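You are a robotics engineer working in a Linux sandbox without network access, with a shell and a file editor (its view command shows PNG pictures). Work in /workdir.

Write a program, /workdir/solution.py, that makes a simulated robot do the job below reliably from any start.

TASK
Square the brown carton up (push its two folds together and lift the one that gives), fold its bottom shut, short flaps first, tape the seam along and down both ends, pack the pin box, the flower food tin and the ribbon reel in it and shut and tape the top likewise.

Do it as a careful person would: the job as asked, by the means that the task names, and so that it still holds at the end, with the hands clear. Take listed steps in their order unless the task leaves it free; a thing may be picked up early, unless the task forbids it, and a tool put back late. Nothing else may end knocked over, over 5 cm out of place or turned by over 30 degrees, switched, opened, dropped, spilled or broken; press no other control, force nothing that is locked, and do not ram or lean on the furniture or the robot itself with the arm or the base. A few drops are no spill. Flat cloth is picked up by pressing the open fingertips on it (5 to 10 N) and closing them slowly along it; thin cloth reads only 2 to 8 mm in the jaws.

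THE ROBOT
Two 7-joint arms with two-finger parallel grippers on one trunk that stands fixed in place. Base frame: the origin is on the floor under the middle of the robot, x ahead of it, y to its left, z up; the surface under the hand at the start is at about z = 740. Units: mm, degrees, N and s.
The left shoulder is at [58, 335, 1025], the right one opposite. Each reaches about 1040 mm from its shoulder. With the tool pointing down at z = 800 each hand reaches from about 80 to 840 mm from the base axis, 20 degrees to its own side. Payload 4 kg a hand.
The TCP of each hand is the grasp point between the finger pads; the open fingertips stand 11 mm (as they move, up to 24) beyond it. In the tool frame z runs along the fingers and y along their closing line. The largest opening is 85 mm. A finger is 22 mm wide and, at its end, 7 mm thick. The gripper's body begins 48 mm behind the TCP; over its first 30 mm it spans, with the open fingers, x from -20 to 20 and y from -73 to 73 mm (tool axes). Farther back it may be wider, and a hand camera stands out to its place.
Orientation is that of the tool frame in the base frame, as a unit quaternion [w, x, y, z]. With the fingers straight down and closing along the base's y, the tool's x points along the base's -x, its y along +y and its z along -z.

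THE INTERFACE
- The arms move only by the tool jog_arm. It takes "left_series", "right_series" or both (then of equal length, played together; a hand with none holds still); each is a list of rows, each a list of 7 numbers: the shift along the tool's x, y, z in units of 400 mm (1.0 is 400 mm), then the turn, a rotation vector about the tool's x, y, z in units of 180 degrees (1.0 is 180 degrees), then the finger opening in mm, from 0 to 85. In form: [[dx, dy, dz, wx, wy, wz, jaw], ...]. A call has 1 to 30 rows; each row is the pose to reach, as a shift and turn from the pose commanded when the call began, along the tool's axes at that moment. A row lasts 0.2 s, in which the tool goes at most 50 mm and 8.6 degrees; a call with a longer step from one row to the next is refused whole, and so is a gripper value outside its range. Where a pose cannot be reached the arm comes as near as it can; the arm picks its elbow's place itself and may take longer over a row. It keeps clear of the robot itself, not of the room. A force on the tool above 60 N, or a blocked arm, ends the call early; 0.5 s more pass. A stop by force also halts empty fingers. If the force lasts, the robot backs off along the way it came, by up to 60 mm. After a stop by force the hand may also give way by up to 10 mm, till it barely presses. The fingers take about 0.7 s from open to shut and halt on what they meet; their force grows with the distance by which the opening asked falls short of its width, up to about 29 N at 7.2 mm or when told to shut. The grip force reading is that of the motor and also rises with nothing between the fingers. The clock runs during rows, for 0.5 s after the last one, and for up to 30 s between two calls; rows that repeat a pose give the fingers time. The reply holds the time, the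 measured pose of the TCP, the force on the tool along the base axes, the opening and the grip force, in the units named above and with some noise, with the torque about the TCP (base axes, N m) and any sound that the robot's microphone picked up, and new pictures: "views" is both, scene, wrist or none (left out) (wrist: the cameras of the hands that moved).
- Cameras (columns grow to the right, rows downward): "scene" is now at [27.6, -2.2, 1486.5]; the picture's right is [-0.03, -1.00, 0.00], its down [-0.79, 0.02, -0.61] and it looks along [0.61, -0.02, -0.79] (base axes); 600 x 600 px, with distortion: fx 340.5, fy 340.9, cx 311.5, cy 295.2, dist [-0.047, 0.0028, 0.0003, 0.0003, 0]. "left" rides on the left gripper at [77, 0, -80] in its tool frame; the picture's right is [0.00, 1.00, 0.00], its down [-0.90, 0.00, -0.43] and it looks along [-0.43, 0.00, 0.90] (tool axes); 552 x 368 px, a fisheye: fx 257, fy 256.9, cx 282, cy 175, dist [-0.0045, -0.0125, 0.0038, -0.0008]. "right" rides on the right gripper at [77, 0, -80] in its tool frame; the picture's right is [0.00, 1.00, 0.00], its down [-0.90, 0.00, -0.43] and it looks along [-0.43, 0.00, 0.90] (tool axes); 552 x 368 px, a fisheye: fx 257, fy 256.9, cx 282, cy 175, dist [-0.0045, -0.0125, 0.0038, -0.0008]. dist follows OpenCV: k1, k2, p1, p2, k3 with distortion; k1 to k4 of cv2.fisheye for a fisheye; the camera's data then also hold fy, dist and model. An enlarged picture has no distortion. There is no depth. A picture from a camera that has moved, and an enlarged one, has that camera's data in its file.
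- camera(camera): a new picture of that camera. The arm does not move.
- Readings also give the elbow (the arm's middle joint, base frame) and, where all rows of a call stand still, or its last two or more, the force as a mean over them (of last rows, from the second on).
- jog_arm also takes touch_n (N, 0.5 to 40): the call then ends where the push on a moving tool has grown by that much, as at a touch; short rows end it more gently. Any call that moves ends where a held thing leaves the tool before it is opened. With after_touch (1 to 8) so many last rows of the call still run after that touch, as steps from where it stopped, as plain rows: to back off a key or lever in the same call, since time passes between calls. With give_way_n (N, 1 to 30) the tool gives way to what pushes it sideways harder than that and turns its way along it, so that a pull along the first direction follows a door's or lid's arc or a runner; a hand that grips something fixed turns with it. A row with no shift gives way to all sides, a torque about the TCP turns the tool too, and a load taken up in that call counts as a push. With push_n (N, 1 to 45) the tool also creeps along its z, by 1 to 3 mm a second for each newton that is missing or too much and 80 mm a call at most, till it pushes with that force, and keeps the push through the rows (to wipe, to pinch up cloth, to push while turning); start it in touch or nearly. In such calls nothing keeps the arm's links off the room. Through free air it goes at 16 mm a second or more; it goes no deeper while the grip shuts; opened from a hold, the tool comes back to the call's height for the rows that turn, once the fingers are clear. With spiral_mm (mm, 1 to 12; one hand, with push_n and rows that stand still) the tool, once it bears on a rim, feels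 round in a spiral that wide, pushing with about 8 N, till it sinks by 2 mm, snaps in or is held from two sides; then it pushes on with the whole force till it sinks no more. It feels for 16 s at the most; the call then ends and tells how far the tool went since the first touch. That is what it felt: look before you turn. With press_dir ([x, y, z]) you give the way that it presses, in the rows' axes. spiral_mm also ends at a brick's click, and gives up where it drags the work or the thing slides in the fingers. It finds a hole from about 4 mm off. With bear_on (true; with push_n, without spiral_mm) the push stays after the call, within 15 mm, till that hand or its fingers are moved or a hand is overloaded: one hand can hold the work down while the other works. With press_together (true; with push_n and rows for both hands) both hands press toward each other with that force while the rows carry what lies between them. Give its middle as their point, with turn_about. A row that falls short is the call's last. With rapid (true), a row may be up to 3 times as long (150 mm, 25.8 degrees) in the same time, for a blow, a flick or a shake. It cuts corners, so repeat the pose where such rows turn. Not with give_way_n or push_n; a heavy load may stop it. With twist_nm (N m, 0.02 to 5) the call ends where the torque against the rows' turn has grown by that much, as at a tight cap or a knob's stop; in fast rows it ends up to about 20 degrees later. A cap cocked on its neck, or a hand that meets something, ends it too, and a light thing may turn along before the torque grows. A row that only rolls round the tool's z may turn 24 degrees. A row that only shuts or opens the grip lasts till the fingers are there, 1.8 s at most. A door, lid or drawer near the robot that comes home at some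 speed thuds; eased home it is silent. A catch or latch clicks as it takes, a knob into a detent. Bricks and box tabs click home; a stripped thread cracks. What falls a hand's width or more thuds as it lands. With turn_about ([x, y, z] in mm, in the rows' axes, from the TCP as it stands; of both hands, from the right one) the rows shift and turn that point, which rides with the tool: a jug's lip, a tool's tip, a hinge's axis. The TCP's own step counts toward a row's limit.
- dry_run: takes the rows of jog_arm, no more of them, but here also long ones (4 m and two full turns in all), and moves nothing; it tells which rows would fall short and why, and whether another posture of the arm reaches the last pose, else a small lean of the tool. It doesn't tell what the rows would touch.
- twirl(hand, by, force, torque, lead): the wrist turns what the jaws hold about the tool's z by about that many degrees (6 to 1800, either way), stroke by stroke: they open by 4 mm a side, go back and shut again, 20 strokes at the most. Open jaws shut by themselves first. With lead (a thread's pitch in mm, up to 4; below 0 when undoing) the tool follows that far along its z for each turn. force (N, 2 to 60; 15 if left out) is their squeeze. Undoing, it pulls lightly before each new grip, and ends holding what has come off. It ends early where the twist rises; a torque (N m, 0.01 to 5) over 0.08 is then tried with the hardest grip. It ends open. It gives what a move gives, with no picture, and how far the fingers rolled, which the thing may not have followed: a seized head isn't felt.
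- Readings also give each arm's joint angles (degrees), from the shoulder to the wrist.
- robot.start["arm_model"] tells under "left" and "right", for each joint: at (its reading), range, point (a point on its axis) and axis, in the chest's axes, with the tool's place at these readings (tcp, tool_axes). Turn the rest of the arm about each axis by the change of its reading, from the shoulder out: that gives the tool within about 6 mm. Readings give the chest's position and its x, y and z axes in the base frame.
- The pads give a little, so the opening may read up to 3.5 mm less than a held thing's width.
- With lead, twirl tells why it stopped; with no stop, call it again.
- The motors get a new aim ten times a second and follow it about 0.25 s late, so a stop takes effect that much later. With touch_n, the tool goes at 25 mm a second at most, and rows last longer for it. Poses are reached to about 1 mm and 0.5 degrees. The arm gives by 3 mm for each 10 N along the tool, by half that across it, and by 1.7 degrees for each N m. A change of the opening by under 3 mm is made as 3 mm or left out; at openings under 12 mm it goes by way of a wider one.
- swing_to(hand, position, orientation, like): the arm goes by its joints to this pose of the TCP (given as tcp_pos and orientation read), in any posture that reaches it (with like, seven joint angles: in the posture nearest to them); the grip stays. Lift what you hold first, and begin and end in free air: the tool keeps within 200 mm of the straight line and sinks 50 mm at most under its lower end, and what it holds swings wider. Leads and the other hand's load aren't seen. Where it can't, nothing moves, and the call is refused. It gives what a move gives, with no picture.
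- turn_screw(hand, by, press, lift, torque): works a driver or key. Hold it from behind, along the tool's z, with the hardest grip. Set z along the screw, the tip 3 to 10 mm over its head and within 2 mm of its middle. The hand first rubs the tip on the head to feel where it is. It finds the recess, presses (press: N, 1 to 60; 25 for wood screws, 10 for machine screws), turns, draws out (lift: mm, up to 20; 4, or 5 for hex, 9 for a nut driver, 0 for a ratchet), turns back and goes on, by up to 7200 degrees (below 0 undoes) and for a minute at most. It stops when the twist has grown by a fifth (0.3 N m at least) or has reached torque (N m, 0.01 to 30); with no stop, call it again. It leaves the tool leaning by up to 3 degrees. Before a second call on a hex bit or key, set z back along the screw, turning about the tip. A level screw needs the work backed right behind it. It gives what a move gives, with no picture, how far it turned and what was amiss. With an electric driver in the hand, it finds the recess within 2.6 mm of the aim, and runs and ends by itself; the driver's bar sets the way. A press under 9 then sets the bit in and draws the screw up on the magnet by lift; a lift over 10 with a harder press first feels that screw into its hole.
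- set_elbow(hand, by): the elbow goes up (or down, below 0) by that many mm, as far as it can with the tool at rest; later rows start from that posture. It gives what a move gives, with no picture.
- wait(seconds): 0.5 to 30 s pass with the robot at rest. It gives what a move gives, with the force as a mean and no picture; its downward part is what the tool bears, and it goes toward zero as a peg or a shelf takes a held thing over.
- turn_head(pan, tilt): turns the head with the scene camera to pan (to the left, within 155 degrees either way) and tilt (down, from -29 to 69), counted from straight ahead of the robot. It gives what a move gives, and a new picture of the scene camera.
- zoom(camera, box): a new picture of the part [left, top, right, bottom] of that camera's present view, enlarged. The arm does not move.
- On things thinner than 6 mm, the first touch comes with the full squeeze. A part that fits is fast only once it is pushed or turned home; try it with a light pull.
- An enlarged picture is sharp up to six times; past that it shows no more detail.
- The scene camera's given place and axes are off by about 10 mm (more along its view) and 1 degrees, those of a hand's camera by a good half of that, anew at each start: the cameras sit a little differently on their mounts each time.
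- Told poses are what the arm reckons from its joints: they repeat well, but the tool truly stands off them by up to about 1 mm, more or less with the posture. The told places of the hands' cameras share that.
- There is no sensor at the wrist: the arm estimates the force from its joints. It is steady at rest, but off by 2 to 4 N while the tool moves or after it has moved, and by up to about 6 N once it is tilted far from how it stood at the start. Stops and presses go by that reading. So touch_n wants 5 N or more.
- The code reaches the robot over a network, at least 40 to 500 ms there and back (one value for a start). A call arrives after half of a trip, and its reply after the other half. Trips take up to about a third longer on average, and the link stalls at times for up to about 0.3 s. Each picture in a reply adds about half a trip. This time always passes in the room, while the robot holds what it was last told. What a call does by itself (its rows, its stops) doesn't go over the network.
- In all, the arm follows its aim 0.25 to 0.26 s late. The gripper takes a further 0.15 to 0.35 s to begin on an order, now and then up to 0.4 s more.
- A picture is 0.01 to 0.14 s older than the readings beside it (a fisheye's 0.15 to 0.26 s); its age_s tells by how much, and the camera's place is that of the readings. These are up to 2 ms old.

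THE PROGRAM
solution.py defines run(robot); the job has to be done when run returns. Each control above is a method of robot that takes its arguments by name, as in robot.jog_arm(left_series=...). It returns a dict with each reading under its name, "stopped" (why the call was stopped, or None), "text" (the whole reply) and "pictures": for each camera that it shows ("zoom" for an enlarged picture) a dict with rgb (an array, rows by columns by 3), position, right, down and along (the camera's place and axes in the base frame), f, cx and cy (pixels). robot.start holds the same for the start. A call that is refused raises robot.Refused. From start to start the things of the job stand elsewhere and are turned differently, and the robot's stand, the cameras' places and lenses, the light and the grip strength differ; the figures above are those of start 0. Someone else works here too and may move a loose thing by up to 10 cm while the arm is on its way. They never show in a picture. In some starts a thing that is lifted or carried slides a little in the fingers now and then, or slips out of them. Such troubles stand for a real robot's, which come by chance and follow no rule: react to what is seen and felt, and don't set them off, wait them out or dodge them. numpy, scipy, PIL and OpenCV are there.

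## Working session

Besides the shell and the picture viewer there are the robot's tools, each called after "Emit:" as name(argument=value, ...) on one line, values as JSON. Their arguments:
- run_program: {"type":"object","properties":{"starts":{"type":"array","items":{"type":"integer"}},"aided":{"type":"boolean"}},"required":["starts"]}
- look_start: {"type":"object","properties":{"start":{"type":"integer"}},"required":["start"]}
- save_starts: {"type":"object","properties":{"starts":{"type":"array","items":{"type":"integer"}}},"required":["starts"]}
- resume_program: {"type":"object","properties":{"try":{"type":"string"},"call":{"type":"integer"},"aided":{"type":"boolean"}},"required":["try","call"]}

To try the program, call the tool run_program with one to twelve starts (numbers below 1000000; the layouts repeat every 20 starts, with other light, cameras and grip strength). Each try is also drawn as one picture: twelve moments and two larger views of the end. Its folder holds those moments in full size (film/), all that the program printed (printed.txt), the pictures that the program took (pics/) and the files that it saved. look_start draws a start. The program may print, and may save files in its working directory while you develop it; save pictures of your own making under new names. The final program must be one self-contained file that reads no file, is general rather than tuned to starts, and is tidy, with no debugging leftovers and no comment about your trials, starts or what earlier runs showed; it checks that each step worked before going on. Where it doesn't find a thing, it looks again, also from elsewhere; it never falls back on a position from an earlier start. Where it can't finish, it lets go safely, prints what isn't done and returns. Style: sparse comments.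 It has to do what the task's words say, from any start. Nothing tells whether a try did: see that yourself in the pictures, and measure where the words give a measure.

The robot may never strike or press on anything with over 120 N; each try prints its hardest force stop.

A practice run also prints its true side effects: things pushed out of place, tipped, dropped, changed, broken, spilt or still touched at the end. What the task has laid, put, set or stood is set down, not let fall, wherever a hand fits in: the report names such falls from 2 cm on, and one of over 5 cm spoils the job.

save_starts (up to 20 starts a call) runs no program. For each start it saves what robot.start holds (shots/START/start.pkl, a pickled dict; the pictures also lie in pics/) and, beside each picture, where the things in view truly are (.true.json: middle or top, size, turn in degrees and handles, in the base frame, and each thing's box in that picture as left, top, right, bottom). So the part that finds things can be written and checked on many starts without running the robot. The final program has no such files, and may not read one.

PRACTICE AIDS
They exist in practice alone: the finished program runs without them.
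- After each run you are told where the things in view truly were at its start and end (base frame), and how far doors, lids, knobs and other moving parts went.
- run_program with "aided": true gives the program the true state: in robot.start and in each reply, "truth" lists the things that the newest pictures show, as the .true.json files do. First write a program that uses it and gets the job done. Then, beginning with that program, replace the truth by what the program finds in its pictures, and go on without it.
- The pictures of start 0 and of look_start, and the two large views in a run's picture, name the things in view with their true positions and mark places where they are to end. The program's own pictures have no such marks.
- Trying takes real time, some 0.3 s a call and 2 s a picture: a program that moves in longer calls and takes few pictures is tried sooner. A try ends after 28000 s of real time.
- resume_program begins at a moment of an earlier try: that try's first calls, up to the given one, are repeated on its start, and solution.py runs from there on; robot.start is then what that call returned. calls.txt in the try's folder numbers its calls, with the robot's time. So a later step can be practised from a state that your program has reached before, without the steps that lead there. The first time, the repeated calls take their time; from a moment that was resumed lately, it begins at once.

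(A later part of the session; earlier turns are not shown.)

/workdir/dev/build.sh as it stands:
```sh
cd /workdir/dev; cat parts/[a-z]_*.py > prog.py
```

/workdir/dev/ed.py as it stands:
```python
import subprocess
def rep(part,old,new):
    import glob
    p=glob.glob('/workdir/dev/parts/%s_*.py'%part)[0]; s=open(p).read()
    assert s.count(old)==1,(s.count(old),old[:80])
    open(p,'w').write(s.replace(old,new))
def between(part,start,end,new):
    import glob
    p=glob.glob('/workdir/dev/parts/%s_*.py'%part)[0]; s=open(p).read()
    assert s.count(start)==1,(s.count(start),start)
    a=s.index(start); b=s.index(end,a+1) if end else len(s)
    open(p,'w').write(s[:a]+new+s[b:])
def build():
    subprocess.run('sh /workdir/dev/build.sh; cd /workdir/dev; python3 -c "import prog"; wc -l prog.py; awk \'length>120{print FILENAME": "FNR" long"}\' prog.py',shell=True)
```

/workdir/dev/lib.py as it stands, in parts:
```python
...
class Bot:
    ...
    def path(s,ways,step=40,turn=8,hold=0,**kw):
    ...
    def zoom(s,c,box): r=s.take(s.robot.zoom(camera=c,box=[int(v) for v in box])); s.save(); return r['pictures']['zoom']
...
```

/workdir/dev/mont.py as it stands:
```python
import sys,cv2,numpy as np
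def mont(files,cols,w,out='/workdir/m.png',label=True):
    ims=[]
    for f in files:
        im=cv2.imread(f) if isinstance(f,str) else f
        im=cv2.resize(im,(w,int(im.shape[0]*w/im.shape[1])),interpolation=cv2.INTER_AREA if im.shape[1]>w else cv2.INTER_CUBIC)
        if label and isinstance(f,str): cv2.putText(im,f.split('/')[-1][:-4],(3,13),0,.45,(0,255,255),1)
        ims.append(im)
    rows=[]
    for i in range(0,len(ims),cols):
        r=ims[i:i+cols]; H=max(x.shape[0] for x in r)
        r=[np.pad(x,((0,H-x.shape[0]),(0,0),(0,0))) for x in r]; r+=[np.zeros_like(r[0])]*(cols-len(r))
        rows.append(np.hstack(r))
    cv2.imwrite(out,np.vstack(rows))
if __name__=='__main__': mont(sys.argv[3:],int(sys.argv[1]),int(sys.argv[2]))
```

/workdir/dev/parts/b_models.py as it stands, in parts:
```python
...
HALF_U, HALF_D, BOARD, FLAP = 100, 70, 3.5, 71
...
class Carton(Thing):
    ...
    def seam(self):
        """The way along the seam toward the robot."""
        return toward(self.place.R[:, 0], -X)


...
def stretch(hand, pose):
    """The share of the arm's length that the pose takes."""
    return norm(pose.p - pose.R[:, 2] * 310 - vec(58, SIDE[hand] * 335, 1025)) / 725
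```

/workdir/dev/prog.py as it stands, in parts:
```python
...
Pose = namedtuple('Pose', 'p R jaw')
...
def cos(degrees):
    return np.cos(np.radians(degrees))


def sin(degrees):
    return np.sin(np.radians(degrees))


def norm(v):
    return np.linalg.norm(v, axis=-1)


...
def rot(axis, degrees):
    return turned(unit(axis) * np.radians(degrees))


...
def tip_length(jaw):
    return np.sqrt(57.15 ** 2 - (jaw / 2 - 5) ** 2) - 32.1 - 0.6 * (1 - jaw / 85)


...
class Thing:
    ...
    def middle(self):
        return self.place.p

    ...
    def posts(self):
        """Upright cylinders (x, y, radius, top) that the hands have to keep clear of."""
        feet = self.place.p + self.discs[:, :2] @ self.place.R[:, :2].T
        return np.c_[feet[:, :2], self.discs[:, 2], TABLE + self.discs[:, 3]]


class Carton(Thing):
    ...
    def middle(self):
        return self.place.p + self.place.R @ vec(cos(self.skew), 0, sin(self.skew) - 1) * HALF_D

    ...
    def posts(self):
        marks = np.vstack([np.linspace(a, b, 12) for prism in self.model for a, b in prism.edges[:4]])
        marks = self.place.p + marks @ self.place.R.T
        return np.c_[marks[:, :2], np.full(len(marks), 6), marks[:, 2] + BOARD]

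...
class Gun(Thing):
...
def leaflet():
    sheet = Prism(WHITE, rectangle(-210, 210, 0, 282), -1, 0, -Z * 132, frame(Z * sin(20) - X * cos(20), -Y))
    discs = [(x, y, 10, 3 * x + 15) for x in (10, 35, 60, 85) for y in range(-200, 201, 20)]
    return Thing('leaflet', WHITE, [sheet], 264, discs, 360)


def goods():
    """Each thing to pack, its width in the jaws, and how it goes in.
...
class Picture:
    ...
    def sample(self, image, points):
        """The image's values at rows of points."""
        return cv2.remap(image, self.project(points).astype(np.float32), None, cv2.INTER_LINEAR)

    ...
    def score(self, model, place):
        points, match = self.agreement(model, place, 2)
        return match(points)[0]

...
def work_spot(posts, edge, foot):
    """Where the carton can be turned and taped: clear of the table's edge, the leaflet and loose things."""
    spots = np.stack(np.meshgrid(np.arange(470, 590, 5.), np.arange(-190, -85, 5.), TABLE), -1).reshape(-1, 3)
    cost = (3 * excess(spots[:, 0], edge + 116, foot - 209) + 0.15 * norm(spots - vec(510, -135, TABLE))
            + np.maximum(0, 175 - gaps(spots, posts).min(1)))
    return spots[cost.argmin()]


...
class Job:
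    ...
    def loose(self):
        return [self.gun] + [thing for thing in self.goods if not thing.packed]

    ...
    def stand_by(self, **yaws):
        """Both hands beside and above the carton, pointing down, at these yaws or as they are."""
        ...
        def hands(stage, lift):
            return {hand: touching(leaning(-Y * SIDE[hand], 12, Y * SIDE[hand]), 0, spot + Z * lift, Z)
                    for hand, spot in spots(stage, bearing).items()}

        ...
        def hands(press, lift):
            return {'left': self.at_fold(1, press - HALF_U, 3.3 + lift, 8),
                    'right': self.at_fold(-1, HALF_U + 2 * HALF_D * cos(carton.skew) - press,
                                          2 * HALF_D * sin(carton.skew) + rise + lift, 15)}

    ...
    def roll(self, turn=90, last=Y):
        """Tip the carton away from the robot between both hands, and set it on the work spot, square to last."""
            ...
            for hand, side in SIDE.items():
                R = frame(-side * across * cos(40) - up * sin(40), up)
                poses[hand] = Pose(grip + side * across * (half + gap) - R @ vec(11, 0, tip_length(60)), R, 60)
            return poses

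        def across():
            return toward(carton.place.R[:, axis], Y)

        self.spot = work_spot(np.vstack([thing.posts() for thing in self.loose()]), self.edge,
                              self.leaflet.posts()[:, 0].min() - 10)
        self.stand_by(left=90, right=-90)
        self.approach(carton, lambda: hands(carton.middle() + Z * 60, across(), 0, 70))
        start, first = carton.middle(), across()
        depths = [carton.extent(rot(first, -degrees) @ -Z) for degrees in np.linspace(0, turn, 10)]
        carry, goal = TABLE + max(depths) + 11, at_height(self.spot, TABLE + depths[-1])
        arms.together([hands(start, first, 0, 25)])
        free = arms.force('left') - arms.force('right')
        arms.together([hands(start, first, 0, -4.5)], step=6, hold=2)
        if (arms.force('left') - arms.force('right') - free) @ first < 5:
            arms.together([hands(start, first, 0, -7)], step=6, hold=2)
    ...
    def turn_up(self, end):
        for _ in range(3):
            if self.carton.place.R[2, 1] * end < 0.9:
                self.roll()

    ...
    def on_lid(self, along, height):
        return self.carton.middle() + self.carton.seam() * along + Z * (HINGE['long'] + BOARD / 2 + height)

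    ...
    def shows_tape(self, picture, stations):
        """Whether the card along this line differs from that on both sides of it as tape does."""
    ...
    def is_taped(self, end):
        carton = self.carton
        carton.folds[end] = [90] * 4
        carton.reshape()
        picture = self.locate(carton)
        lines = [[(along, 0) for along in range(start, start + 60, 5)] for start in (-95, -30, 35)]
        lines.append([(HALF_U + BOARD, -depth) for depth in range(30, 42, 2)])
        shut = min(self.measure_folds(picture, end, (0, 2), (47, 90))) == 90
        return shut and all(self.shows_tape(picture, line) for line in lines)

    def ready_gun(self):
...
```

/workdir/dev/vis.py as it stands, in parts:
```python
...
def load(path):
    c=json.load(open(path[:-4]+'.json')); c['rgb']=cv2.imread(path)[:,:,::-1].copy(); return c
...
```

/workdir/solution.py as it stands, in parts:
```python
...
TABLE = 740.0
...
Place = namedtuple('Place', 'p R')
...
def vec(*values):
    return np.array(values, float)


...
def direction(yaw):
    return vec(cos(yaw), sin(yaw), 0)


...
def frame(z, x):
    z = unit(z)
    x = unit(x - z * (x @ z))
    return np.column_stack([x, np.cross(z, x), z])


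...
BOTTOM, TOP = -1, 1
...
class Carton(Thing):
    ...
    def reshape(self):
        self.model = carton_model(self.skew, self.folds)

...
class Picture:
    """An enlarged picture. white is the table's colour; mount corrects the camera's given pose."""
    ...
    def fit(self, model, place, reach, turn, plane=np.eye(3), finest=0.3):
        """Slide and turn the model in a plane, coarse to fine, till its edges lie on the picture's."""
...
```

View /workdir/m.png

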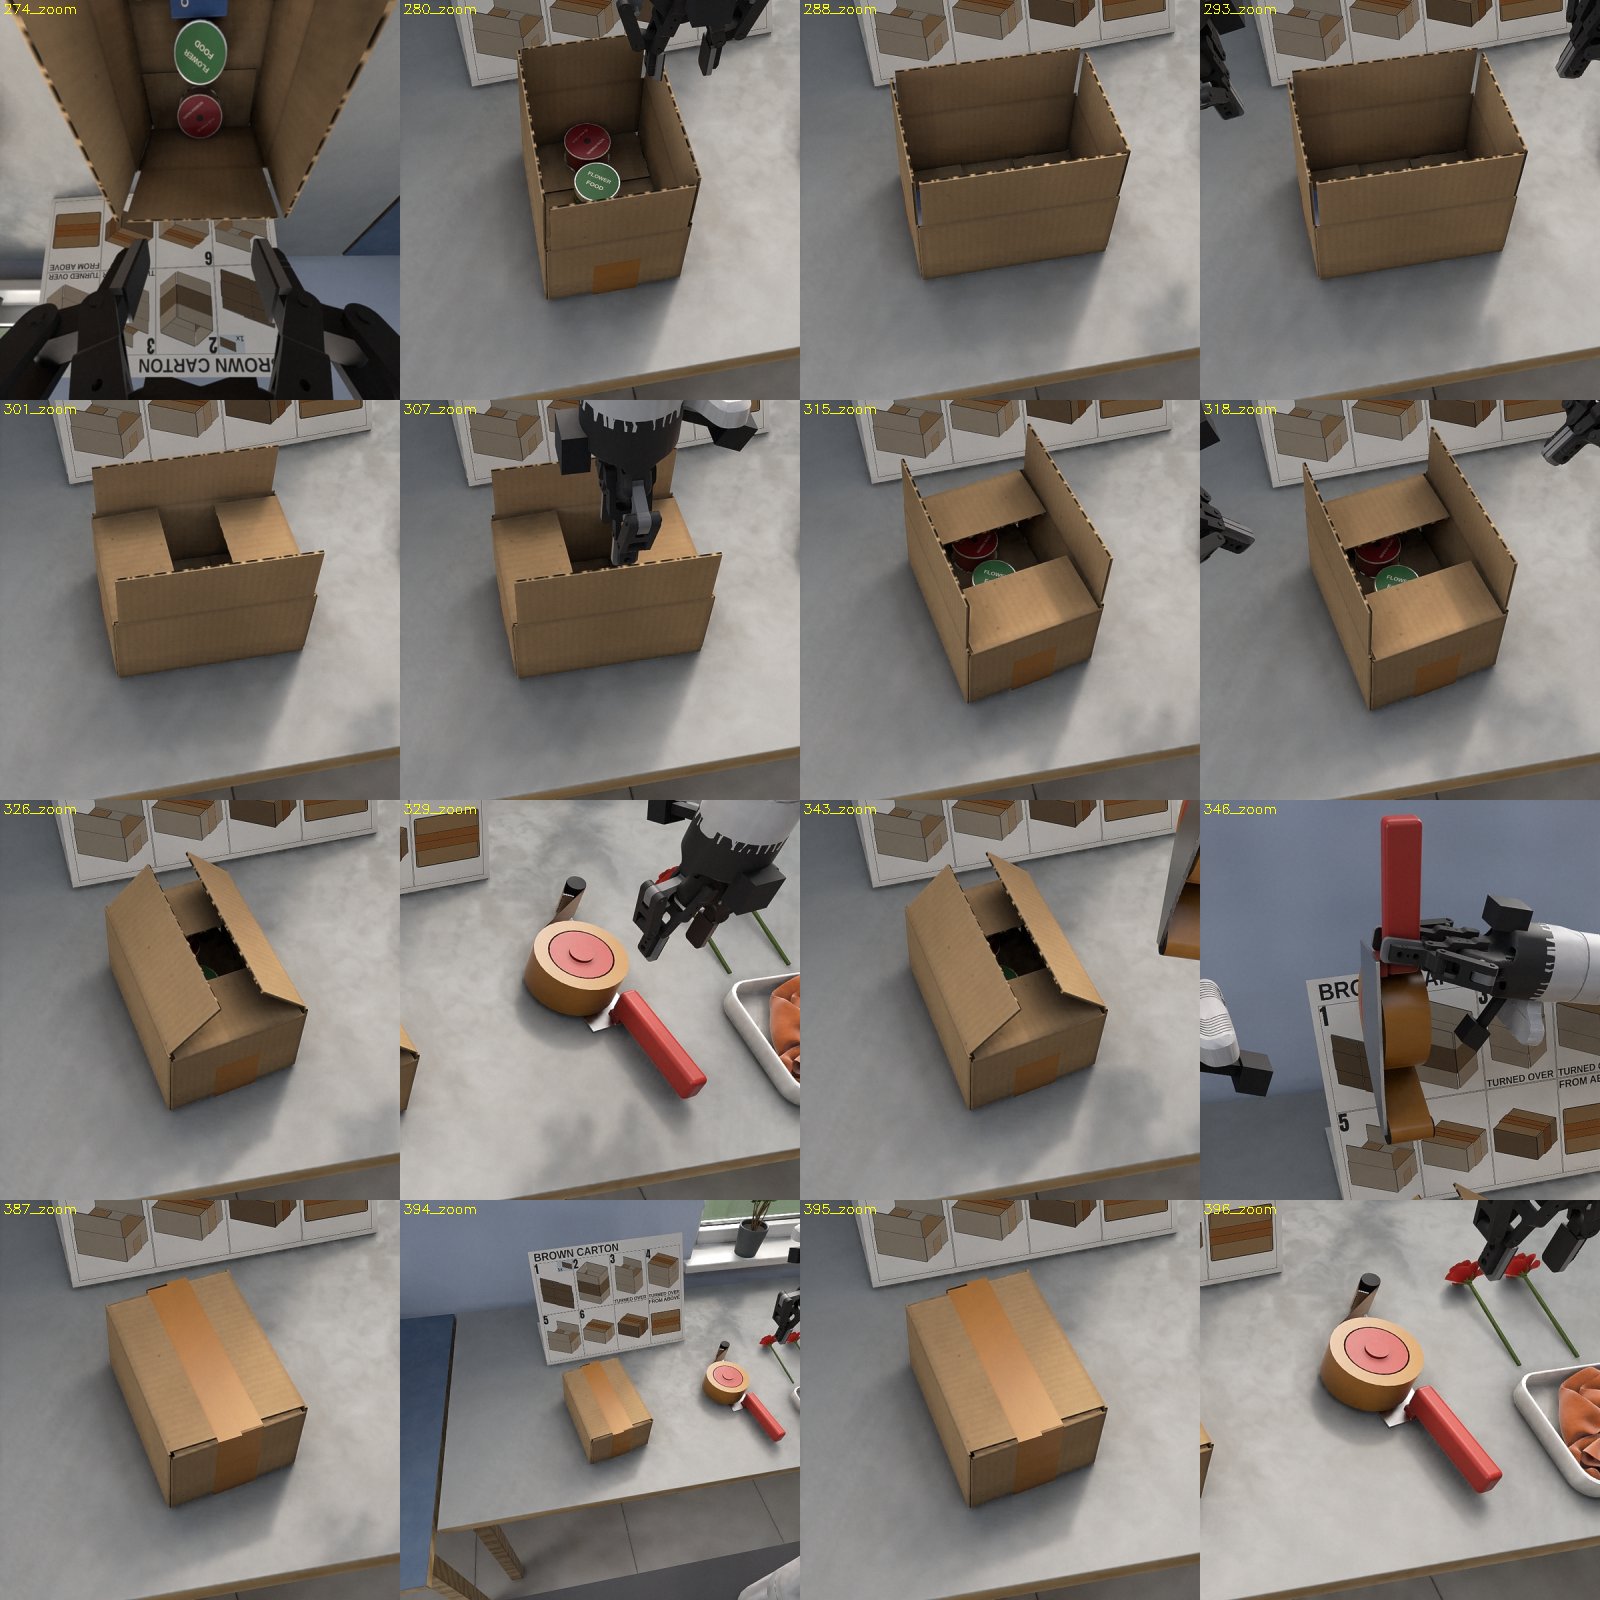

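```bash
cd /workdir; cat > dev/tapecheck.py <<'EOF'
from vis import *
import glob,sys
from multiprocessing import Pool
def one(f):
    sh=load(f); c=Carton(); c.skew=90; c.folds[BOTTOM]=[90]*4; c.folds[TOP]=[90]*4; c.reshape()
    for k in ('position','right','down','along'): sh[k]=np.array(sh[k])
    pic=Picture(sh,np.ones(3))
    best=[]
    for dx,dy in ((0,0),(15,0),(-15,0),(0,15),(0,-15)):
        u=direction(-170); pl=Place(vec(514+dx,-135+dy,TABLE+53),frame(-np.cross(u,Z),u))
        best.append(pic.fit(c.model,pl,30,10))
    return f,pic,c,best
EOF
sed -n '/^class Picture/,/    def best/p' solution.py | head -120; sed -n '/    def locate/,/    def approach/p' solution.py; sed -n '/    def on_lid/,/^$/p' solution.py; sed -n '/    def approach/,/^$/p' solution.py; sed -n '/    def stand_by/,/^$/p' solution.py
```

```text
class Picture:
    """An enlarged picture. white is the table's colour; mount corrects the camera's given pose."""

    def __init__(self, shot, white=None, mount=np.zeros(6)):
        axes = np.column_stack([shot['right'], shot['down'], shot['along']])
        self.eye = np.array(shot['position']) + axes @ mount[:3]
        self.axes = axes @ turned(np.radians(mount[3:]))
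        self.f, self.centre = shot['f'], vec(shot['cx'], shot['cy'])
        rgb = blurred(shot['rgb'].astype(np.float32), 0.8) + 2
        self.rgb = rgb / np.float32(np.median(rgb) if white is None else white)
        self.fields = {}

    def project(self, points):
        local = (points - self.eye) @ self.axes
        return self.centre + self.f * local[..., :2] / local[..., 2:]

    def sample(self, image, points):
        """The image's values at rows of points."""
        return cv2.remap(image, self.project(points).astype(np.float32), None, cv2.INTER_LINEAR)

    def mask(self, colour):
        r, g, b = self.rgb.transpose(2, 0, 1)
        light = (r + g + b) / 3
        warm, purple = (r - b) / (3 * light), (r - 2 * g + b) / (3 * light)
        ramps = {CARD: ((warm, .06, .13), (purple, .18, .1)),
                 TAPE: ((warm, .24, .32), (purple, .18, .1)),
                 RED: ((purple, .1, .22),),
                 BLUE: ((warm, -.1, -.2),),
                 GREEN: ((purple, -.1, -.22),),
                 DARK: ((light, .62, .45),),
                 WHITE: ((light, 1.1, 1.4),)}[colour]
        return np.prod([ramp(*arguments) for arguments in ramps], 0)

    def field(self, colour, sigma):
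        """The slope of a colour's mask or, for PLAIN, the doubled direction of any edge."""
        key = colour, sigma
        if key not in self.fields:
            if colour != PLAIN:
                self.fields[key] = gradient(blurred(self.mask(colour), sigma)) * (2.5 * sigma)
            else:
                slope = gradient(np.log(self.rgb))
                gx, gy = slope[..., 0], slope[..., 1]
                scale = blurred((gx * gx + gy * gy).sum(2), 3) + 0.02 ** 2
                doubled = np.dstack([(gx * gx - gy * gy).sum(2), (2 * gx * gy).sum(2)]) / scale[..., None]
                self.fields[key] = blurred(doubled, sigma) * (0.4 * sigma)
        return self.fields[key]

    def agreement(self, model, place, blur):
        """Points on the model's edges, and a function that tells how well they match the picture at some shifts."""
        points, across, outer, inner = visible_edges(model, (self.eye - place.p) @ place.R, max(3, 2 * blur - 2))
        points, across = points @ place.R.T + place.p, across @ place.R.T
        nx, ny = unit(self.project(points + across) - self.project(points)).T
        sigma = 1.2 * 1.15 ** max(0, round(np.log(blur * self.f / norm(place.p - self.eye) / 1.2) / np.log(1.15)))
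        weights = {PLAIN: np.c_[nx * nx - ny * ny, 2 * nx * ny] / len(points)}
        borders = max(1, np.sum(outer != inner))
        for colour in {*outer, *inner} - {PLAIN}:
            sign = (outer == colour) * 1.0 - (inner == colour)
            weights[colour] = np.c_[nx, ny] * sign[:, None] * min(1, blur / 3) / borders

        def match(marks, shifts=np.zeros((1, 3))):
            marks, shifts = (np.float32(v @ self.axes).T for v in (marks - self.eye, shifts))
            x, y, z = np.ascontiguousarray(marks)[:, None] + np.ascontiguousarray(shifts)[..., None]
            pixels = [k / z * np.float32(self.f) + np.float32(centre) for k, centre in zip((x, y), self.centre)]
            return sum(cv2.remap(self.field(colour, sigma), *pixels, cv2.INTER_LINEAR).reshape(len(z), -1)
                       @ np.float32(weight).ravel() for colour, weight in weights.items())
        return points, match

    def score(self, model, place):
        points, match = self.agreement(model, place, 2)
        return match(points)[0]

    def fit(self, model, place, reach, turn, plane=np.eye(3), finest=0.3):
        """Slide and turn the model in a plane, coarse to fine, till its edges lie on the picture's."""
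        step = np.clip(reach / 6, 2, 9)
        while step > finest:
            points, match = self.agreement(model, place, step * 0.8)
            middle = points.mean(0)
            notch = np.degrees(step / norm(points - middle).max())
            shifts = step * np.arange(-(reach // step), reach // step + 1)
            shifts = np.dstack(np.meshgrid(shifts, shifts)).reshape(-1, 2) @ plane[:, :2].T
            options = []
            for degrees in notch * np.arange(-(turn // notch), turn // notch + 1):
                R = rot(plane[:, 2], degrees)
                scores = match((points - middle) @ R.T + middle, shifts)
                options.append((scores.max(), R, shifts[scores.argmax()]))
            _, R, shift = max(options, key=lambda option: option[0])
            place = Place(middle + R @ (place.p - middle) + shift, R @ place.R)
            reach, turn, step = step * 1.25, min(turn, notch * 1.25), step / 2.5
        return place

    def best(self, model, places):
    def locate(self, thing, hand=None):
        """Measure a thing's place anew; it may have been moved. hand helps out if it is hidden. Returns the picture."""
        for camera in [None] * 3 + [hand]:
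            before = thing.middle()
            picture = self.eyes.look_from(camera) if camera else self.eyes.look(before, thing.radius() + 50)
            place = picture.best(thing.model, [picture.fit(thing.model, thing.place, reach, min(turn, thing.symmetry))
                                               for reach, turn in ((14, 5), (110, 35))])
            if picture.score(thing.model, place) < thing.least_score:
                continue
            thing.place = place
            if camera or norm(thing.middle() - before) < 45:
                if thing is self.carton and thing.skew < 10:
                    self.tell_ends(picture)
                if thing is self.carton and thing.squared:
                    self.fit_skew(picture, np.clip(thing.skew + np.array((-2, 0, 2)), 82, 96), 8, 2)
                return picture
        raise Failed(f'the {thing.name} is not where it was')

    def tell_ends(self, picture):
        """The slots between the upper flaps of the flat carton lie off its middle, toward the short wall."""
        carton = self.carton
        slots = np.array([(HALF_D - HALF_U, end * h, 4) for end in (BOTTOM, TOP) for h in range(60, 115, 5)])
        shade = picture.rgb.sum(2)
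        lines = [np.array([carton.middle() + (slots + X * k) @ (R @ carton.place.R).T for k in range(-5, 6)])
                 for R in (np.eye(3), rot(Z, 180))]
        this_way, other_way = (np.ptp(np.log(picture.sample(shade, line) + 0.01).mean(1)) for line in lines)
        if other_way > this_way:
            turned_round = Place(carton.place.p + carton.place.R[:, 0] * 2 * HALF_D, rot(Z, 180) @ carton.place.R)
            carton.place = picture.fit(carton.model, turned_round, 14, 5)

    def fit_skew(self, picture, angles, reach, turn):
        """Keep the angle of opening at which the carton fits the picture best. Returns that fit's score."""
        carton = self.carton
        fits = {}
        for skew in angles:
            model = carton_model(skew, carton.folds)
            place = picture.fit(model, carton.place, reach, turn, finest=0.5)
            fits[skew] = picture.score(model, place), place
        carton.skew = max(fits, key=lambda skew: fits[skew][0])
        score, carton.place = fits[carton.skew]
        carton.reshape()
        return score

    def measure_skew(self):
        """Measure how far the lying carton stands open."""
        picture = self.eyes.look(at_height(self.carton.place.p, TABLE + HALF_D), 270)
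        if self.fit_skew(picture, range(2, 100, 3), 14, 4) < Carton.least_score + 0.2:
            self.fit_skew(picture, range(2, 100, 5), 110, 25)
            if self.fit_skew(picture, range(2, 100, 3), 14, 4) < Carton.least_score:
                raise Failed('the carton is not where it was')

    def measure_folds(self, picture, end, flaps, angles=range(0, 100, 3)):
        carton = self.carton
        for i in flaps:
            scores = {}
            for carton.folds[end][i] in angles:
                scores[carton.folds[end][i]] = picture.score(carton_model(carton.skew, carton.folds), carton.place)
            carton.folds[end][i] = max(scores, key=scores.get)
        carton.reshape()
        carton.place = picture.fit(carton.model, carton.place, 5, 2)
        return [carton.folds[end][i] for i in flaps]

    def locate_under(self, thing, hand):
        """Measure a thing below a hand, which draws aside for a moment if it hides too much."""
        try:
            self.locate(thing, hand)
        except Failed:
            above = self.arms.aim[hand]
            self.arms.shift({hand: Z * 90 + Y * SIDE[hand] * 170})
            self.locate(thing)
            self.arms.move({hand: [above]})

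    def approach(self, thing, hover):
    def on_lid(self, along, height):
        return self.carton.middle() + self.carton.seam() * along + Z * (HINGE['long'] + BOARD / 2 + height)

    def approach(self, thing, hover):
        """Bring the hands over a thing and look again from there."""
        for _ in range(3):
            before = thing.place
            self.arms.fly(hover())
            if thing is self.carton:
                self.locate(thing)
            else:
                self.locate_under(thing, *hover())
            if norm(thing.place.p - before.p) + 100 * norm(rotvec(before.R.T @ thing.place.R)) < 15:
                return
            self.arms.shift({hand: Z * 60 for hand in hover()})
        raise Failed(f'the {thing.name} does not stay in place')

    def stand_by(self, **yaws):
        """Both hands beside and above the carton, pointing down, at these yaws or as they are."""
        arms, middle = self.arms, at_height(self.carton.middle(), max(self.carton.place.p[2] + 150, 960))
        goals = {hand: Pose(middle + Y * side * 270, down(yaws.get(hand, tilt_and_yaw(hand, arms.aim[hand].R)[1])),
                            arms.aim[hand].jaw) for hand, side in SIDE.items()}
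        arms.fly(goals)
        if any(map(arms.flipped, SIDE)):
            self.park()
            arms.fly(goals)
```

```bash
cd /workdir; sed -n '/^class Arms/,/    def shift/p' solution.py; sed -n '/^def stretch/,/^$/p' solution.py; ls runs/086_start180/pics | grep png | tr '\n' ' '; sed -n '100,130p' runs/086_start180/calls.txt | tr '\n' ';'; cd runs/086_start180; python3 /workdir/dev/mont.py 4 400 film/*.png
```

```text
class Arms:
    """Takes the hands through poses in the base frame. Ways are given as {hand: [poses]}."""

    def __init__(self, robot):
        self.robot, self.reply = robot, robot.start
        self.aim = {hand: self.pose(hand)._replace(jaw=85) for hand in SIDE}
        self.carrying = set()
        self.heard = []

    def pose(self, hand):
        R = Rotation.from_quat(np.roll(self.reply[hand + '_orientation'], -1)).as_matrix()
        return Pose(np.array(self.reply[hand + '_tcp_pos']), R, self.reply[hand + '_gripper_width'])

    def force(self, hand):
        return np.array(self.reply[hand + '_contact_force'])

    def moment(self, hand):
        return np.array(self.reply[hand + '_moment'])

    def forget_aims(self, hands=SIDE):
        self.aim.update({hand: self.pose(hand)._replace(jaw=self.aim[hand].jaw) for hand in hands})

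    def miss(self, hand):
        """How far the hand is from its aim, in mm and degrees."""
        aim, pose = self.aim[hand], self.pose(hand)
        return vec(norm(aim.p - pose.p), np.degrees(norm(rotvec(aim.R.T @ pose.R))))

    def row(self, hand, pose):
        aim = self.aim[hand]
        return [*map(float, (pose.p - aim.p) @ aim.R / 400), *map(float, rotvec(aim.R.T @ pose.R) / np.pi),
                float(np.clip(pose.jaw, 0, 85))]

    def play(self, rows, **options):
        """Returns True if a touch ended it."""
        while True:
            count = min(30, *map(len, rows.values()))
            self.reply = self.robot.jog_arm(**options, **{
                hand + '_series': [self.row(hand, pose) for pose in poses[:count]] for hand, poses in rows.items()})
            text, stopped = self.reply['text'], self.reply['stopped']
            self.heard += re.findall(r'\w+', ' '.join(re.findall(r'heard: (.*)', text)))
            if stopped and (row := re.search(r'row (\d+)', stopped)):
                count = min(count, int(row[1]))
            self.aim.update({hand: poses[count - 1] for hand, poses in rows.items()})
            short = any((self.miss(hand) > (20, 10)).any() for hand in rows)
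            if stopped or 'out of reach' in text:
                self.forget_aims()
            if stopped and 'left the tool' in stopped:
                if lost := {hand for hand in self.carrying if f'{hand} hand' in stopped}:
                    self.carrying -= lost
                    raise Failed('it slipped out of the fingers')
                rows = {hand: [between(self.aim[hand], poses[count - 1], 0.5)] + poses[count - 1:]
                        for hand, poses in rows.items()}
                continue
            if stopped and 'touch_n' in options and 'as was asked' in stopped:
                return True
            if stopped:
                raise Failed(stopped)
            if 'out of reach' in text and short:
                raise OutOfReach('a pose is out of reach')
            rows = {hand: poses[count:] for hand, poses in rows.items()}
            if not all(rows.values()):
                return False
            if 'out of reach' in text:
                rows = {hand: [between(self.aim[hand], poses[0], k) for k in (1 / 3, 2 / 3)] + poses
                        for hand, poses in rows.items()}

    def move(self, ways, step=40, turn=8, hold=0, **options):
        """Straight from pose to pose, at most step mm and turn degrees a row; hold rows let the force settle."""
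        rows = {hand: [self.aim[hand]] for hand in ways}
        for i in range(max(map(len, ways.values()))):
            legs = {hand: (rows[hand][-1], way[min(i, len(way) - 1)]) for hand, way in ways.items()}
            count = max(int(max(norm(b.p - a.p) / step, np.degrees(norm(rotvec(a.R.T @ b.R))) / turn) * 0.999) + 1
                        for a, b in legs.values())
            for hand, (a, b) in legs.items():
                rows[hand] += [between(a, b, k / count) for k in range(1, count + 1)]
        return self.play({hand: poses[1:] + poses[-1:] * hold for hand, poses in rows.items()}, **options)

    def together(self, stages, **options):
        """stages is a list of {hand: pose}."""
        return self.move({hand: [stage[hand] for stage in stages] for hand in stages[0]}, **options)

    def fly(self, goals, **options):
        """Through free air, where an empty hand also shows whether a stop has put its aim out."""
        count = 1
        for hand, goal in goals.items():
            start = self.aim[hand]
            (tilt0, yaw0), (tilt1, yaw1) = tilt_and_yaw(hand, start.R), tilt_and_yaw(hand, goal.R)
            turn = np.hypot(np.degrees(norm(tilt1 - tilt0)), yaw1 - yaw0)
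            count = max(count, int(max(norm(goal.p - start.p) / 45, turn / 7.6)) + 1)
        self.move({hand: [swept(hand, self.aim[hand], goal, k / count) for k in range(1, count + 1)]
                   for hand, goal in goals.items()}, step=48, turn=8.3, **options)
        if astray := [hand for hand in goals if hand not in self.carrying and (self.miss(hand) > (2, 1)).any()]:
            self.move({hand: [self.aim[hand]] for hand in astray}, hold=2)
            self.forget_aims(astray)

    def flipped(self, hand):
        """Whether the wrist is bent the wrong way, in which it soon runs into its joints' ends."""
        return self.reply[hand + '_joint angles'][5] < 0

    def swing(self, goals):
        """By the joints, into a posture with the elbow out and the wrist in the middle of its range."""
        for hand, goal in goals.items():
            orientation = np.roll(Rotation.from_matrix(goal.R).as_quat(), 1)
            self.reply = self.robot.swing_to(hand=hand, position=goal.p.tolist(), orientation=orientation.tolist(),
                                             like=[-40, 14, -35, 92, 8, 78, 5])
        self.forget_aims()

    def shift(self, shifts, **options):
def stretch(hand, pose):
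    """The share of the arm's length that the pose takes."""
    return norm(pose.p - pose.R[:, 2] * 310 - vec(58, SIDE[hand] * 335, 1025)) / 725

000_left.png 000_right.png 000_scene.png 001_scene.png 008_zoom.png 010_zoom.png 013_zoom.png 016_zoom.png 017_zoom.png 018_zoom.png 020_zoom.png 021_zoom.png 022_zoom.png 026_zoom.png 034_zoom.png 035_zoom.png 039_zoom.png 053_zoom.png 071_zoom.png 075_zoom.png 085_zoom.png 086_zoom.png 087_zoom.png 089_zoom.png 090_zoom.png 091_zoom.png 092_zoom.png 093_zoom.png 095_zoom.png 097_zoom.png 098_zoom.png 099_zoom.png 101_zoom.png 103_zoom.png 105_zoom.png 106_zoom.png 107_zoom.png 111_zoom.png 121_zoom.png 122_zoom.png 123_zoom.png 125_zoom.png 126_zoom.png 127_zoom.png 130_zoom.png 140_zoom.png 141_zoom.png 142_zoom.png 144_zoom.png 145_zoom.png 146_zoom.png 150_zoom.png 159_zoom.png 160_zoom.png 162_zoom.png 164_zoom.png 165_zoom.png 166_zoom.png 170_zoom.png 179_zoom.png 180_zoom.png 181_zoom.png 183_zoom.png 184_zoom.png 185_zoom.png 189_zoom.png 100 284.6 s jog_arm;101 289.4 s jog_arm;102 289.7 s zoom;103 291.8 s jog_arm;104 292.7 s jog_arm;105 293.7 s jog_arm;106 296.9 s jog_arm;107 299.4 s jog_arm;108 306.6 s swing_to;109 313.2 s swing_to;110 313.5 s zoom;111 313.9 s zoom;112 336.7 s zoom;113 337.7 s zoom;114 338.7 s zoom;115 339.6 s zoom;116 344.1 s jog_arm;117 348.8 s jog_arm;118 350.4 s jog_arm;119 350.6 s zoom;120 353.0 s jog_arm;121 354.0 s jog_arm;122 355.6 s jog_arm;123 358.9 s jog_arm;124 360.7 s jog_arm;125 367.9 s swing_to;126 373.9 s swing_to;127 374.1 s zoom;128 374.7 s zoom;129 401.0 s zoom;130 402.1 s zoom;
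```

View /workdir/m.png

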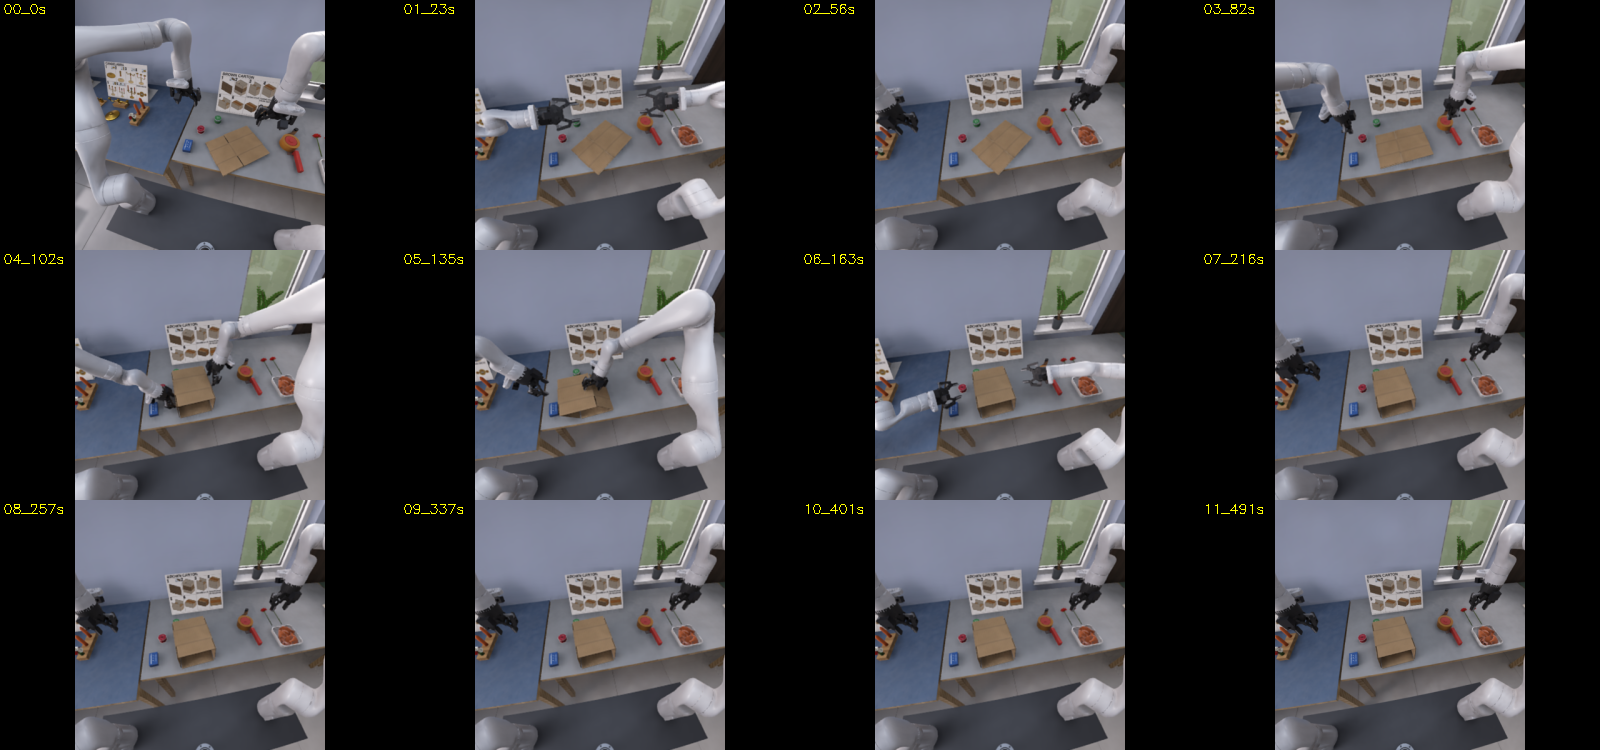

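```bash
cd /workdir/dev; cat > tapecheck.py <<'EOF'
from vis import *
from multiprocessing import Pool
def one(f):
    sh=load(f); j=Job.__new__(Job); j.carton=c=Carton(); c.skew=90; c.squared=True; c.folds[BOTTOM]=[90]*4; c.folds[TOP]=[90]*4; c.reshape()
    rgb=sh['rgb']; pic=Picture(sh,np.median(rgb[rgb.shape[0]//3:,:rgb.shape[1]//5].reshape(-1,3),0))
    u=direction(-170); fits=[]
    for s in (1,-1):
      for dz in (-8,0,8):
        fits.append(pic.fit(c.model,Place(vec(514,-135,TABLE+53+dz),np.column_stack([u*s,Z,np.cross(u*s,Z)])),60,10))
    c.place=pic.best(c.model,fits)
    right=np.cross(Z,c.seam()); out=[]
    lines=[[(a,0) for a in range(s,s+60,5)] for s in (-95,-30,35)]+[[(HALF_U+BOARD,-d) for d in range(30,42,2)]]
    for st in lines:
        line=np.array([j.on_lid(*s) for s in st])
        m,*fl=(np.log(np.median(pic.sample(pic.rgb,np.array([line+right*o for o in os])),(0,1))) for os in ((-12,-6,6,12),(36,40,44),(-36,-40,-44)))
        out.append('%.3f/%.3f'%tuple(norm(m-x) for x in fl))
    return f[-34:],'%.2f'%pic.score(c.model,c.place),*out
fs=[sorted(glob.glob(d+'/pics/*zoom.png'))[-1] for d in sorted(glob.glob('/workdir/runs/08[46]_start*')) if '180' not in d]+['/workdir/runs/086_start182/pics/%d_zoom.png'%k for k in (387,459,527)]
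with Pool(6) as p:
    for r in p.map(one,fs): print(*r)
for x,y,yaw in ((468,-22,96),(470,-70,96),(470,-70,90),(490,-70,96),(490,-128,90),(510,-135,90),(470,-90,90)):
    a=direction(yaw); up=rot(a,-45)@Z; R=frame(-a*cos(40)-up*sin(40),up)
    print(x,y,yaw,'%.3f'%stretch('left',Pose(vec(x,y,838)+a*128-R@vec(11,0,tip_length(60)),R,60)))
EOF
timeout 100 python3 tapecheck.py
```

```text
uns/084_start141/pics/394_zoom.png 0.95 0.289/0.256 0.102/0.137 0.190/0.198 0.231/0.230
uns/084_start144/pics/602_zoom.png 0.95 0.569/0.537 0.264/0.249 0.167/0.162 0.282/0.299
uns/084_start146/pics/402_zoom.png 1.03 0.492/0.447 0.295/0.265 0.126/0.153 0.245/0.266
uns/084_start147/pics/398_zoom.png 1.03 0.566/0.476 0.341/0.283 0.298/0.245 0.171/0.177
uns/084_start149/pics/414_zoom.png 0.96 0.850/0.840 0.865/0.884 0.844/0.865 0.232/0.271
uns/084_start152/pics/392_zoom.png 1.01 0.537/0.522 0.482/0.464 0.274/0.276 0.301/0.317
uns/084_start153/pics/420_zoom.png 0.99 0.543/0.527 0.539/0.542 0.596/0.593 0.266/0.275
uns/084_start157/pics/396_zoom.png 0.90 0.698/0.643 0.505/0.442 0.432/0.390 0.261/0.251
uns/084_start159/pics/432_zoom.png 1.01 0.498/0.487 0.262/0.253 0.285/0.292 0.267/0.279
uns/086_start170/pics/400_zoom.png 1.06 0.495/0.443 0.375/0.344 0.307/0.167 0.244/0.255
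uns/086_start174/pics/407_zoom.png 0.95 0.667/0.673 0.739/0.733 0.739/0.745 0.281/0.326
uns/086_start182/pics/732_zoom.png 0.99 0.402/0.342 0.191/0.172 0.056/0.267 0.298/0.292
uns/086_start188/pics/383_zoom.png 0.93 0.611/0.607 0.471/0.466 0.178/0.174 0.269/0.299
uns/086_start191/pics/462_zoom.png 0.97 0.664/0.671 0.701/0.719 0.709/0.739 0.281/0.290
uns/086_start195/pics/400_zoom.png 0.92 0.765/0.766 0.783/0.770 0.761/0.769 0.278/0.306
uns/086_start198/pics/443_zoom.png 1.00 0.872/0.858 0.860/0.849 0.828/0.845 0.213/0.259
uns/086_start199/pics/408_zoom.png 0.99 0.570/0.568 0.541/0.530 0.367/0.393 0.162/0.165
uns/086_start182/pics/387_zoom.png 0.99 0.374/0.328 0.167/0.153 0.057/0.267 0.278/0.294
uns/086_start182/pics/459_zoom.png 0.99 0.376/0.324 0.162/0.155 0.058/0.281 0.289/0.292
uns/086_start182/pics/527_zoom.png 1.00 0.385/0.333 0.161/0.156 0.059/0.280 0.291/0.285
468 -22 96 0.319
470 -70 96 0.325
470 -70 90 0.376
490 -70 96 0.352
490 -128 90 0.416
510 -135 90 0.444
470 -90 90 0.379
```

```bash
cd /workdir/dev; python3 - <<'EOF'
from ed import *
rep('f',"""        return shut and all(self.shows_tape(picture, line) for line in lines)
""","""        far, middle, near, wall = (self.shows_tape(picture, line) for line in lines)
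        # Glare may hide a stretch of the strip between its ends.
        return shut and far and wall and (middle or near)
""")
rep('f',"""        self.spot = work_spot(np.vstack([thing.posts() for thing in self.loose()]), self.edge,
                              self.leaflet.posts()[:, 0].min() - 10)
        self.stand_by(left=90, right=-90)
""","""        # Close to a shoulder the arm cannot fold enough to tip the carton, so it is first carried level.
        if turn and min(stretch(*reach) for reach in hands(carton.middle(), across(), 0, 25).items()) < 0.36:
            self.roll(0)
        self.spot = work_spot(np.vstack([thing.posts() for thing in self.loose()]), self.edge,
                              self.leaflet.posts()[:, 0].min() - 10)
        self.stand_by(left=90, right=-90)
""")
build()
EOF
diff prog.py prog_086.py; cp prog.py ../solution.py; cp prog.py prog_087.py
python3 - <<'EOF'
import sys; sys.path.insert(0,'/workdir/dev')
from vis import *
class A:
    def __init__(s): s.n=0
    def together(s,stages,**o):
        s.n+=1; print('  ',[(h,p.p.round().tolist(),round(stretch(h,p),2)) for h,p in stages[-1].items()])
    def force(s,h): return Y*(5*s.n if h=='left' else 0)
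j=Job.__new__(Job); j.arms=A(); j.carton=c=Carton(); c.skew=90; c.squared=True; c.reshape()
j.gun,j.leaflet,j.goods=Gun(),leaflet(),goods(); j.edge=330
j.gun.place=Place(vec(548,-420,769),np.eye(3)); j.leaflet.place=Place(vec(780,-100,873),np.eye(3))
for g,p in zip(j.goods,((419,228),(679,79),(563,179))): g.place=Place(vec(*p,755),np.eye(3))
c.place=Place(vec(468,-22,813.5),rot(Z,-84))
j.stand_by=lambda **k: print('stand_by'); j.approach=lambda *a: print('approach'); j.locate=lambda t: print('at',t.place.p,t.place.R.round(2).tolist())
j.turn_up(BOTTOM)
EOF
```

```text
1765 prog.py
1137,1139d1136
<         # Close to a shoulder the arm cannot fold enough to tip the carton, so it is first carried level.
<         if turn and min(stretch(*reach) for reach in hands(carton.middle(), across(), 0, 25).items()) < 0.36:
<             self.roll(0)
1572,1574c1569
<         far, middle, near, wall = (self.shows_tape(picture, line) for line in lines)
<         # Glare may hide a stretch of the strip between its ends.
<         return shut and far and wall and (middle or near)
---
>         return shut and all(self.shows_tape(picture, line) for line in lines)
stand_by
approach
   [('left', [452.0, 128.0, 842.0], np.float64(0.51)), ('right', [484.0, -172.0, 842.0], np.float64(0.63))]
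   [('left', [455.0, 98.0, 842.0], np.float64(0.51)), ('right', [481.0, -142.0, 842.0], np.float64(0.62))]
   [('left', [456.0, 96.0, 842.0], np.float64(0.51)), ('right', [480.0, -140.0, 842.0], np.float64(0.62))]
   [('left', [456.0, 96.0, 853.0], np.float64(0.52)), ('right', [480.0, -140.0, 853.0], np.float64(0.62))]
   [('left', [510.0, -17.0, 853.0], np.float64(0.64)), ('right', [510.0, -253.0, 853.0], np.float64(0.66))]
   [('left', [510.0, -17.0, 852.0], np.float64(0.64)), ('right', [510.0, -253.0, 852.0], np.float64(0.66))]
   [('left', [510.0, -17.0, 842.0], np.float64(0.64)), ('right', [510.0, -253.0, 842.0], np.float64(0.66))]
   [('left', [510.0, -2.0, 842.0], np.float64(0.64)), ('right', [510.0, -268.0, 842.0], np.float64(0.67))]
   [('left', [510.0, 58.0, 912.0], np.float64(0.64)), ('right', [510.0, -328.0, 912.0], np.float64(0.71))]
stand_by
at [ 510.  -135.   813.5] [[-0.0, 1.0, 0.0], [-1.0, -0.0, 0.0], [0.0, 0.0, 1.0]]
stand_by
approach
   [('left', [507.0, 15.0, 841.0], np.float64(0.44)), ('right', [507.0, -285.0, 841.0], np.float64(0.5))]
   [('left', [507.0, -14.0, 841.0], np.float64(0.46)), ('right', [507.0, -256.0, 841.0], np.float64(0.48))]
   [('left', [507.0, -17.0, 841.0], np.float64(0.46)), ('right', [507.0, -253.0, 841.0], np.float64(0.48))]
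   [('left', [507.0, -17.0, 921.0], np.float64(0.46)), ('right', [507.0, -253.0, 921.0], np.float64(0.48))]
   [('left', [538.0, -17.0, 896.0], np.float64(0.87)), ('right', [538.0, -253.0, 896.0], np.float64(0.88))]
   [('left', [538.0, -17.0, 874.0], np.float64(0.87)), ('right', [538.0, -253.0, 874.0], np.float64(0.88))]
   [('left', [538.0, -17.0, 864.0], np.float64(0.87)), ('right', [538.0, -253.0, 864.0], np.float64(0.88))]
   [('left', [538.0, -2.0, 864.0], np.float64(0.87)), ('right', [538.0, -268.0, 864.0], np.float64(0.89))]
   [('left', [538.0, 58.0, 934.0], np.float64(0.86)), ('right', [538.0, -328.0, 934.0], np.float64(0.92))]
stand_by
at [ 510.  -135.   861.5] [[-0.0, 0.0, 1.0], [-1.0, -0.0, 0.0], [0.0, -1.0, 0.0]]
```

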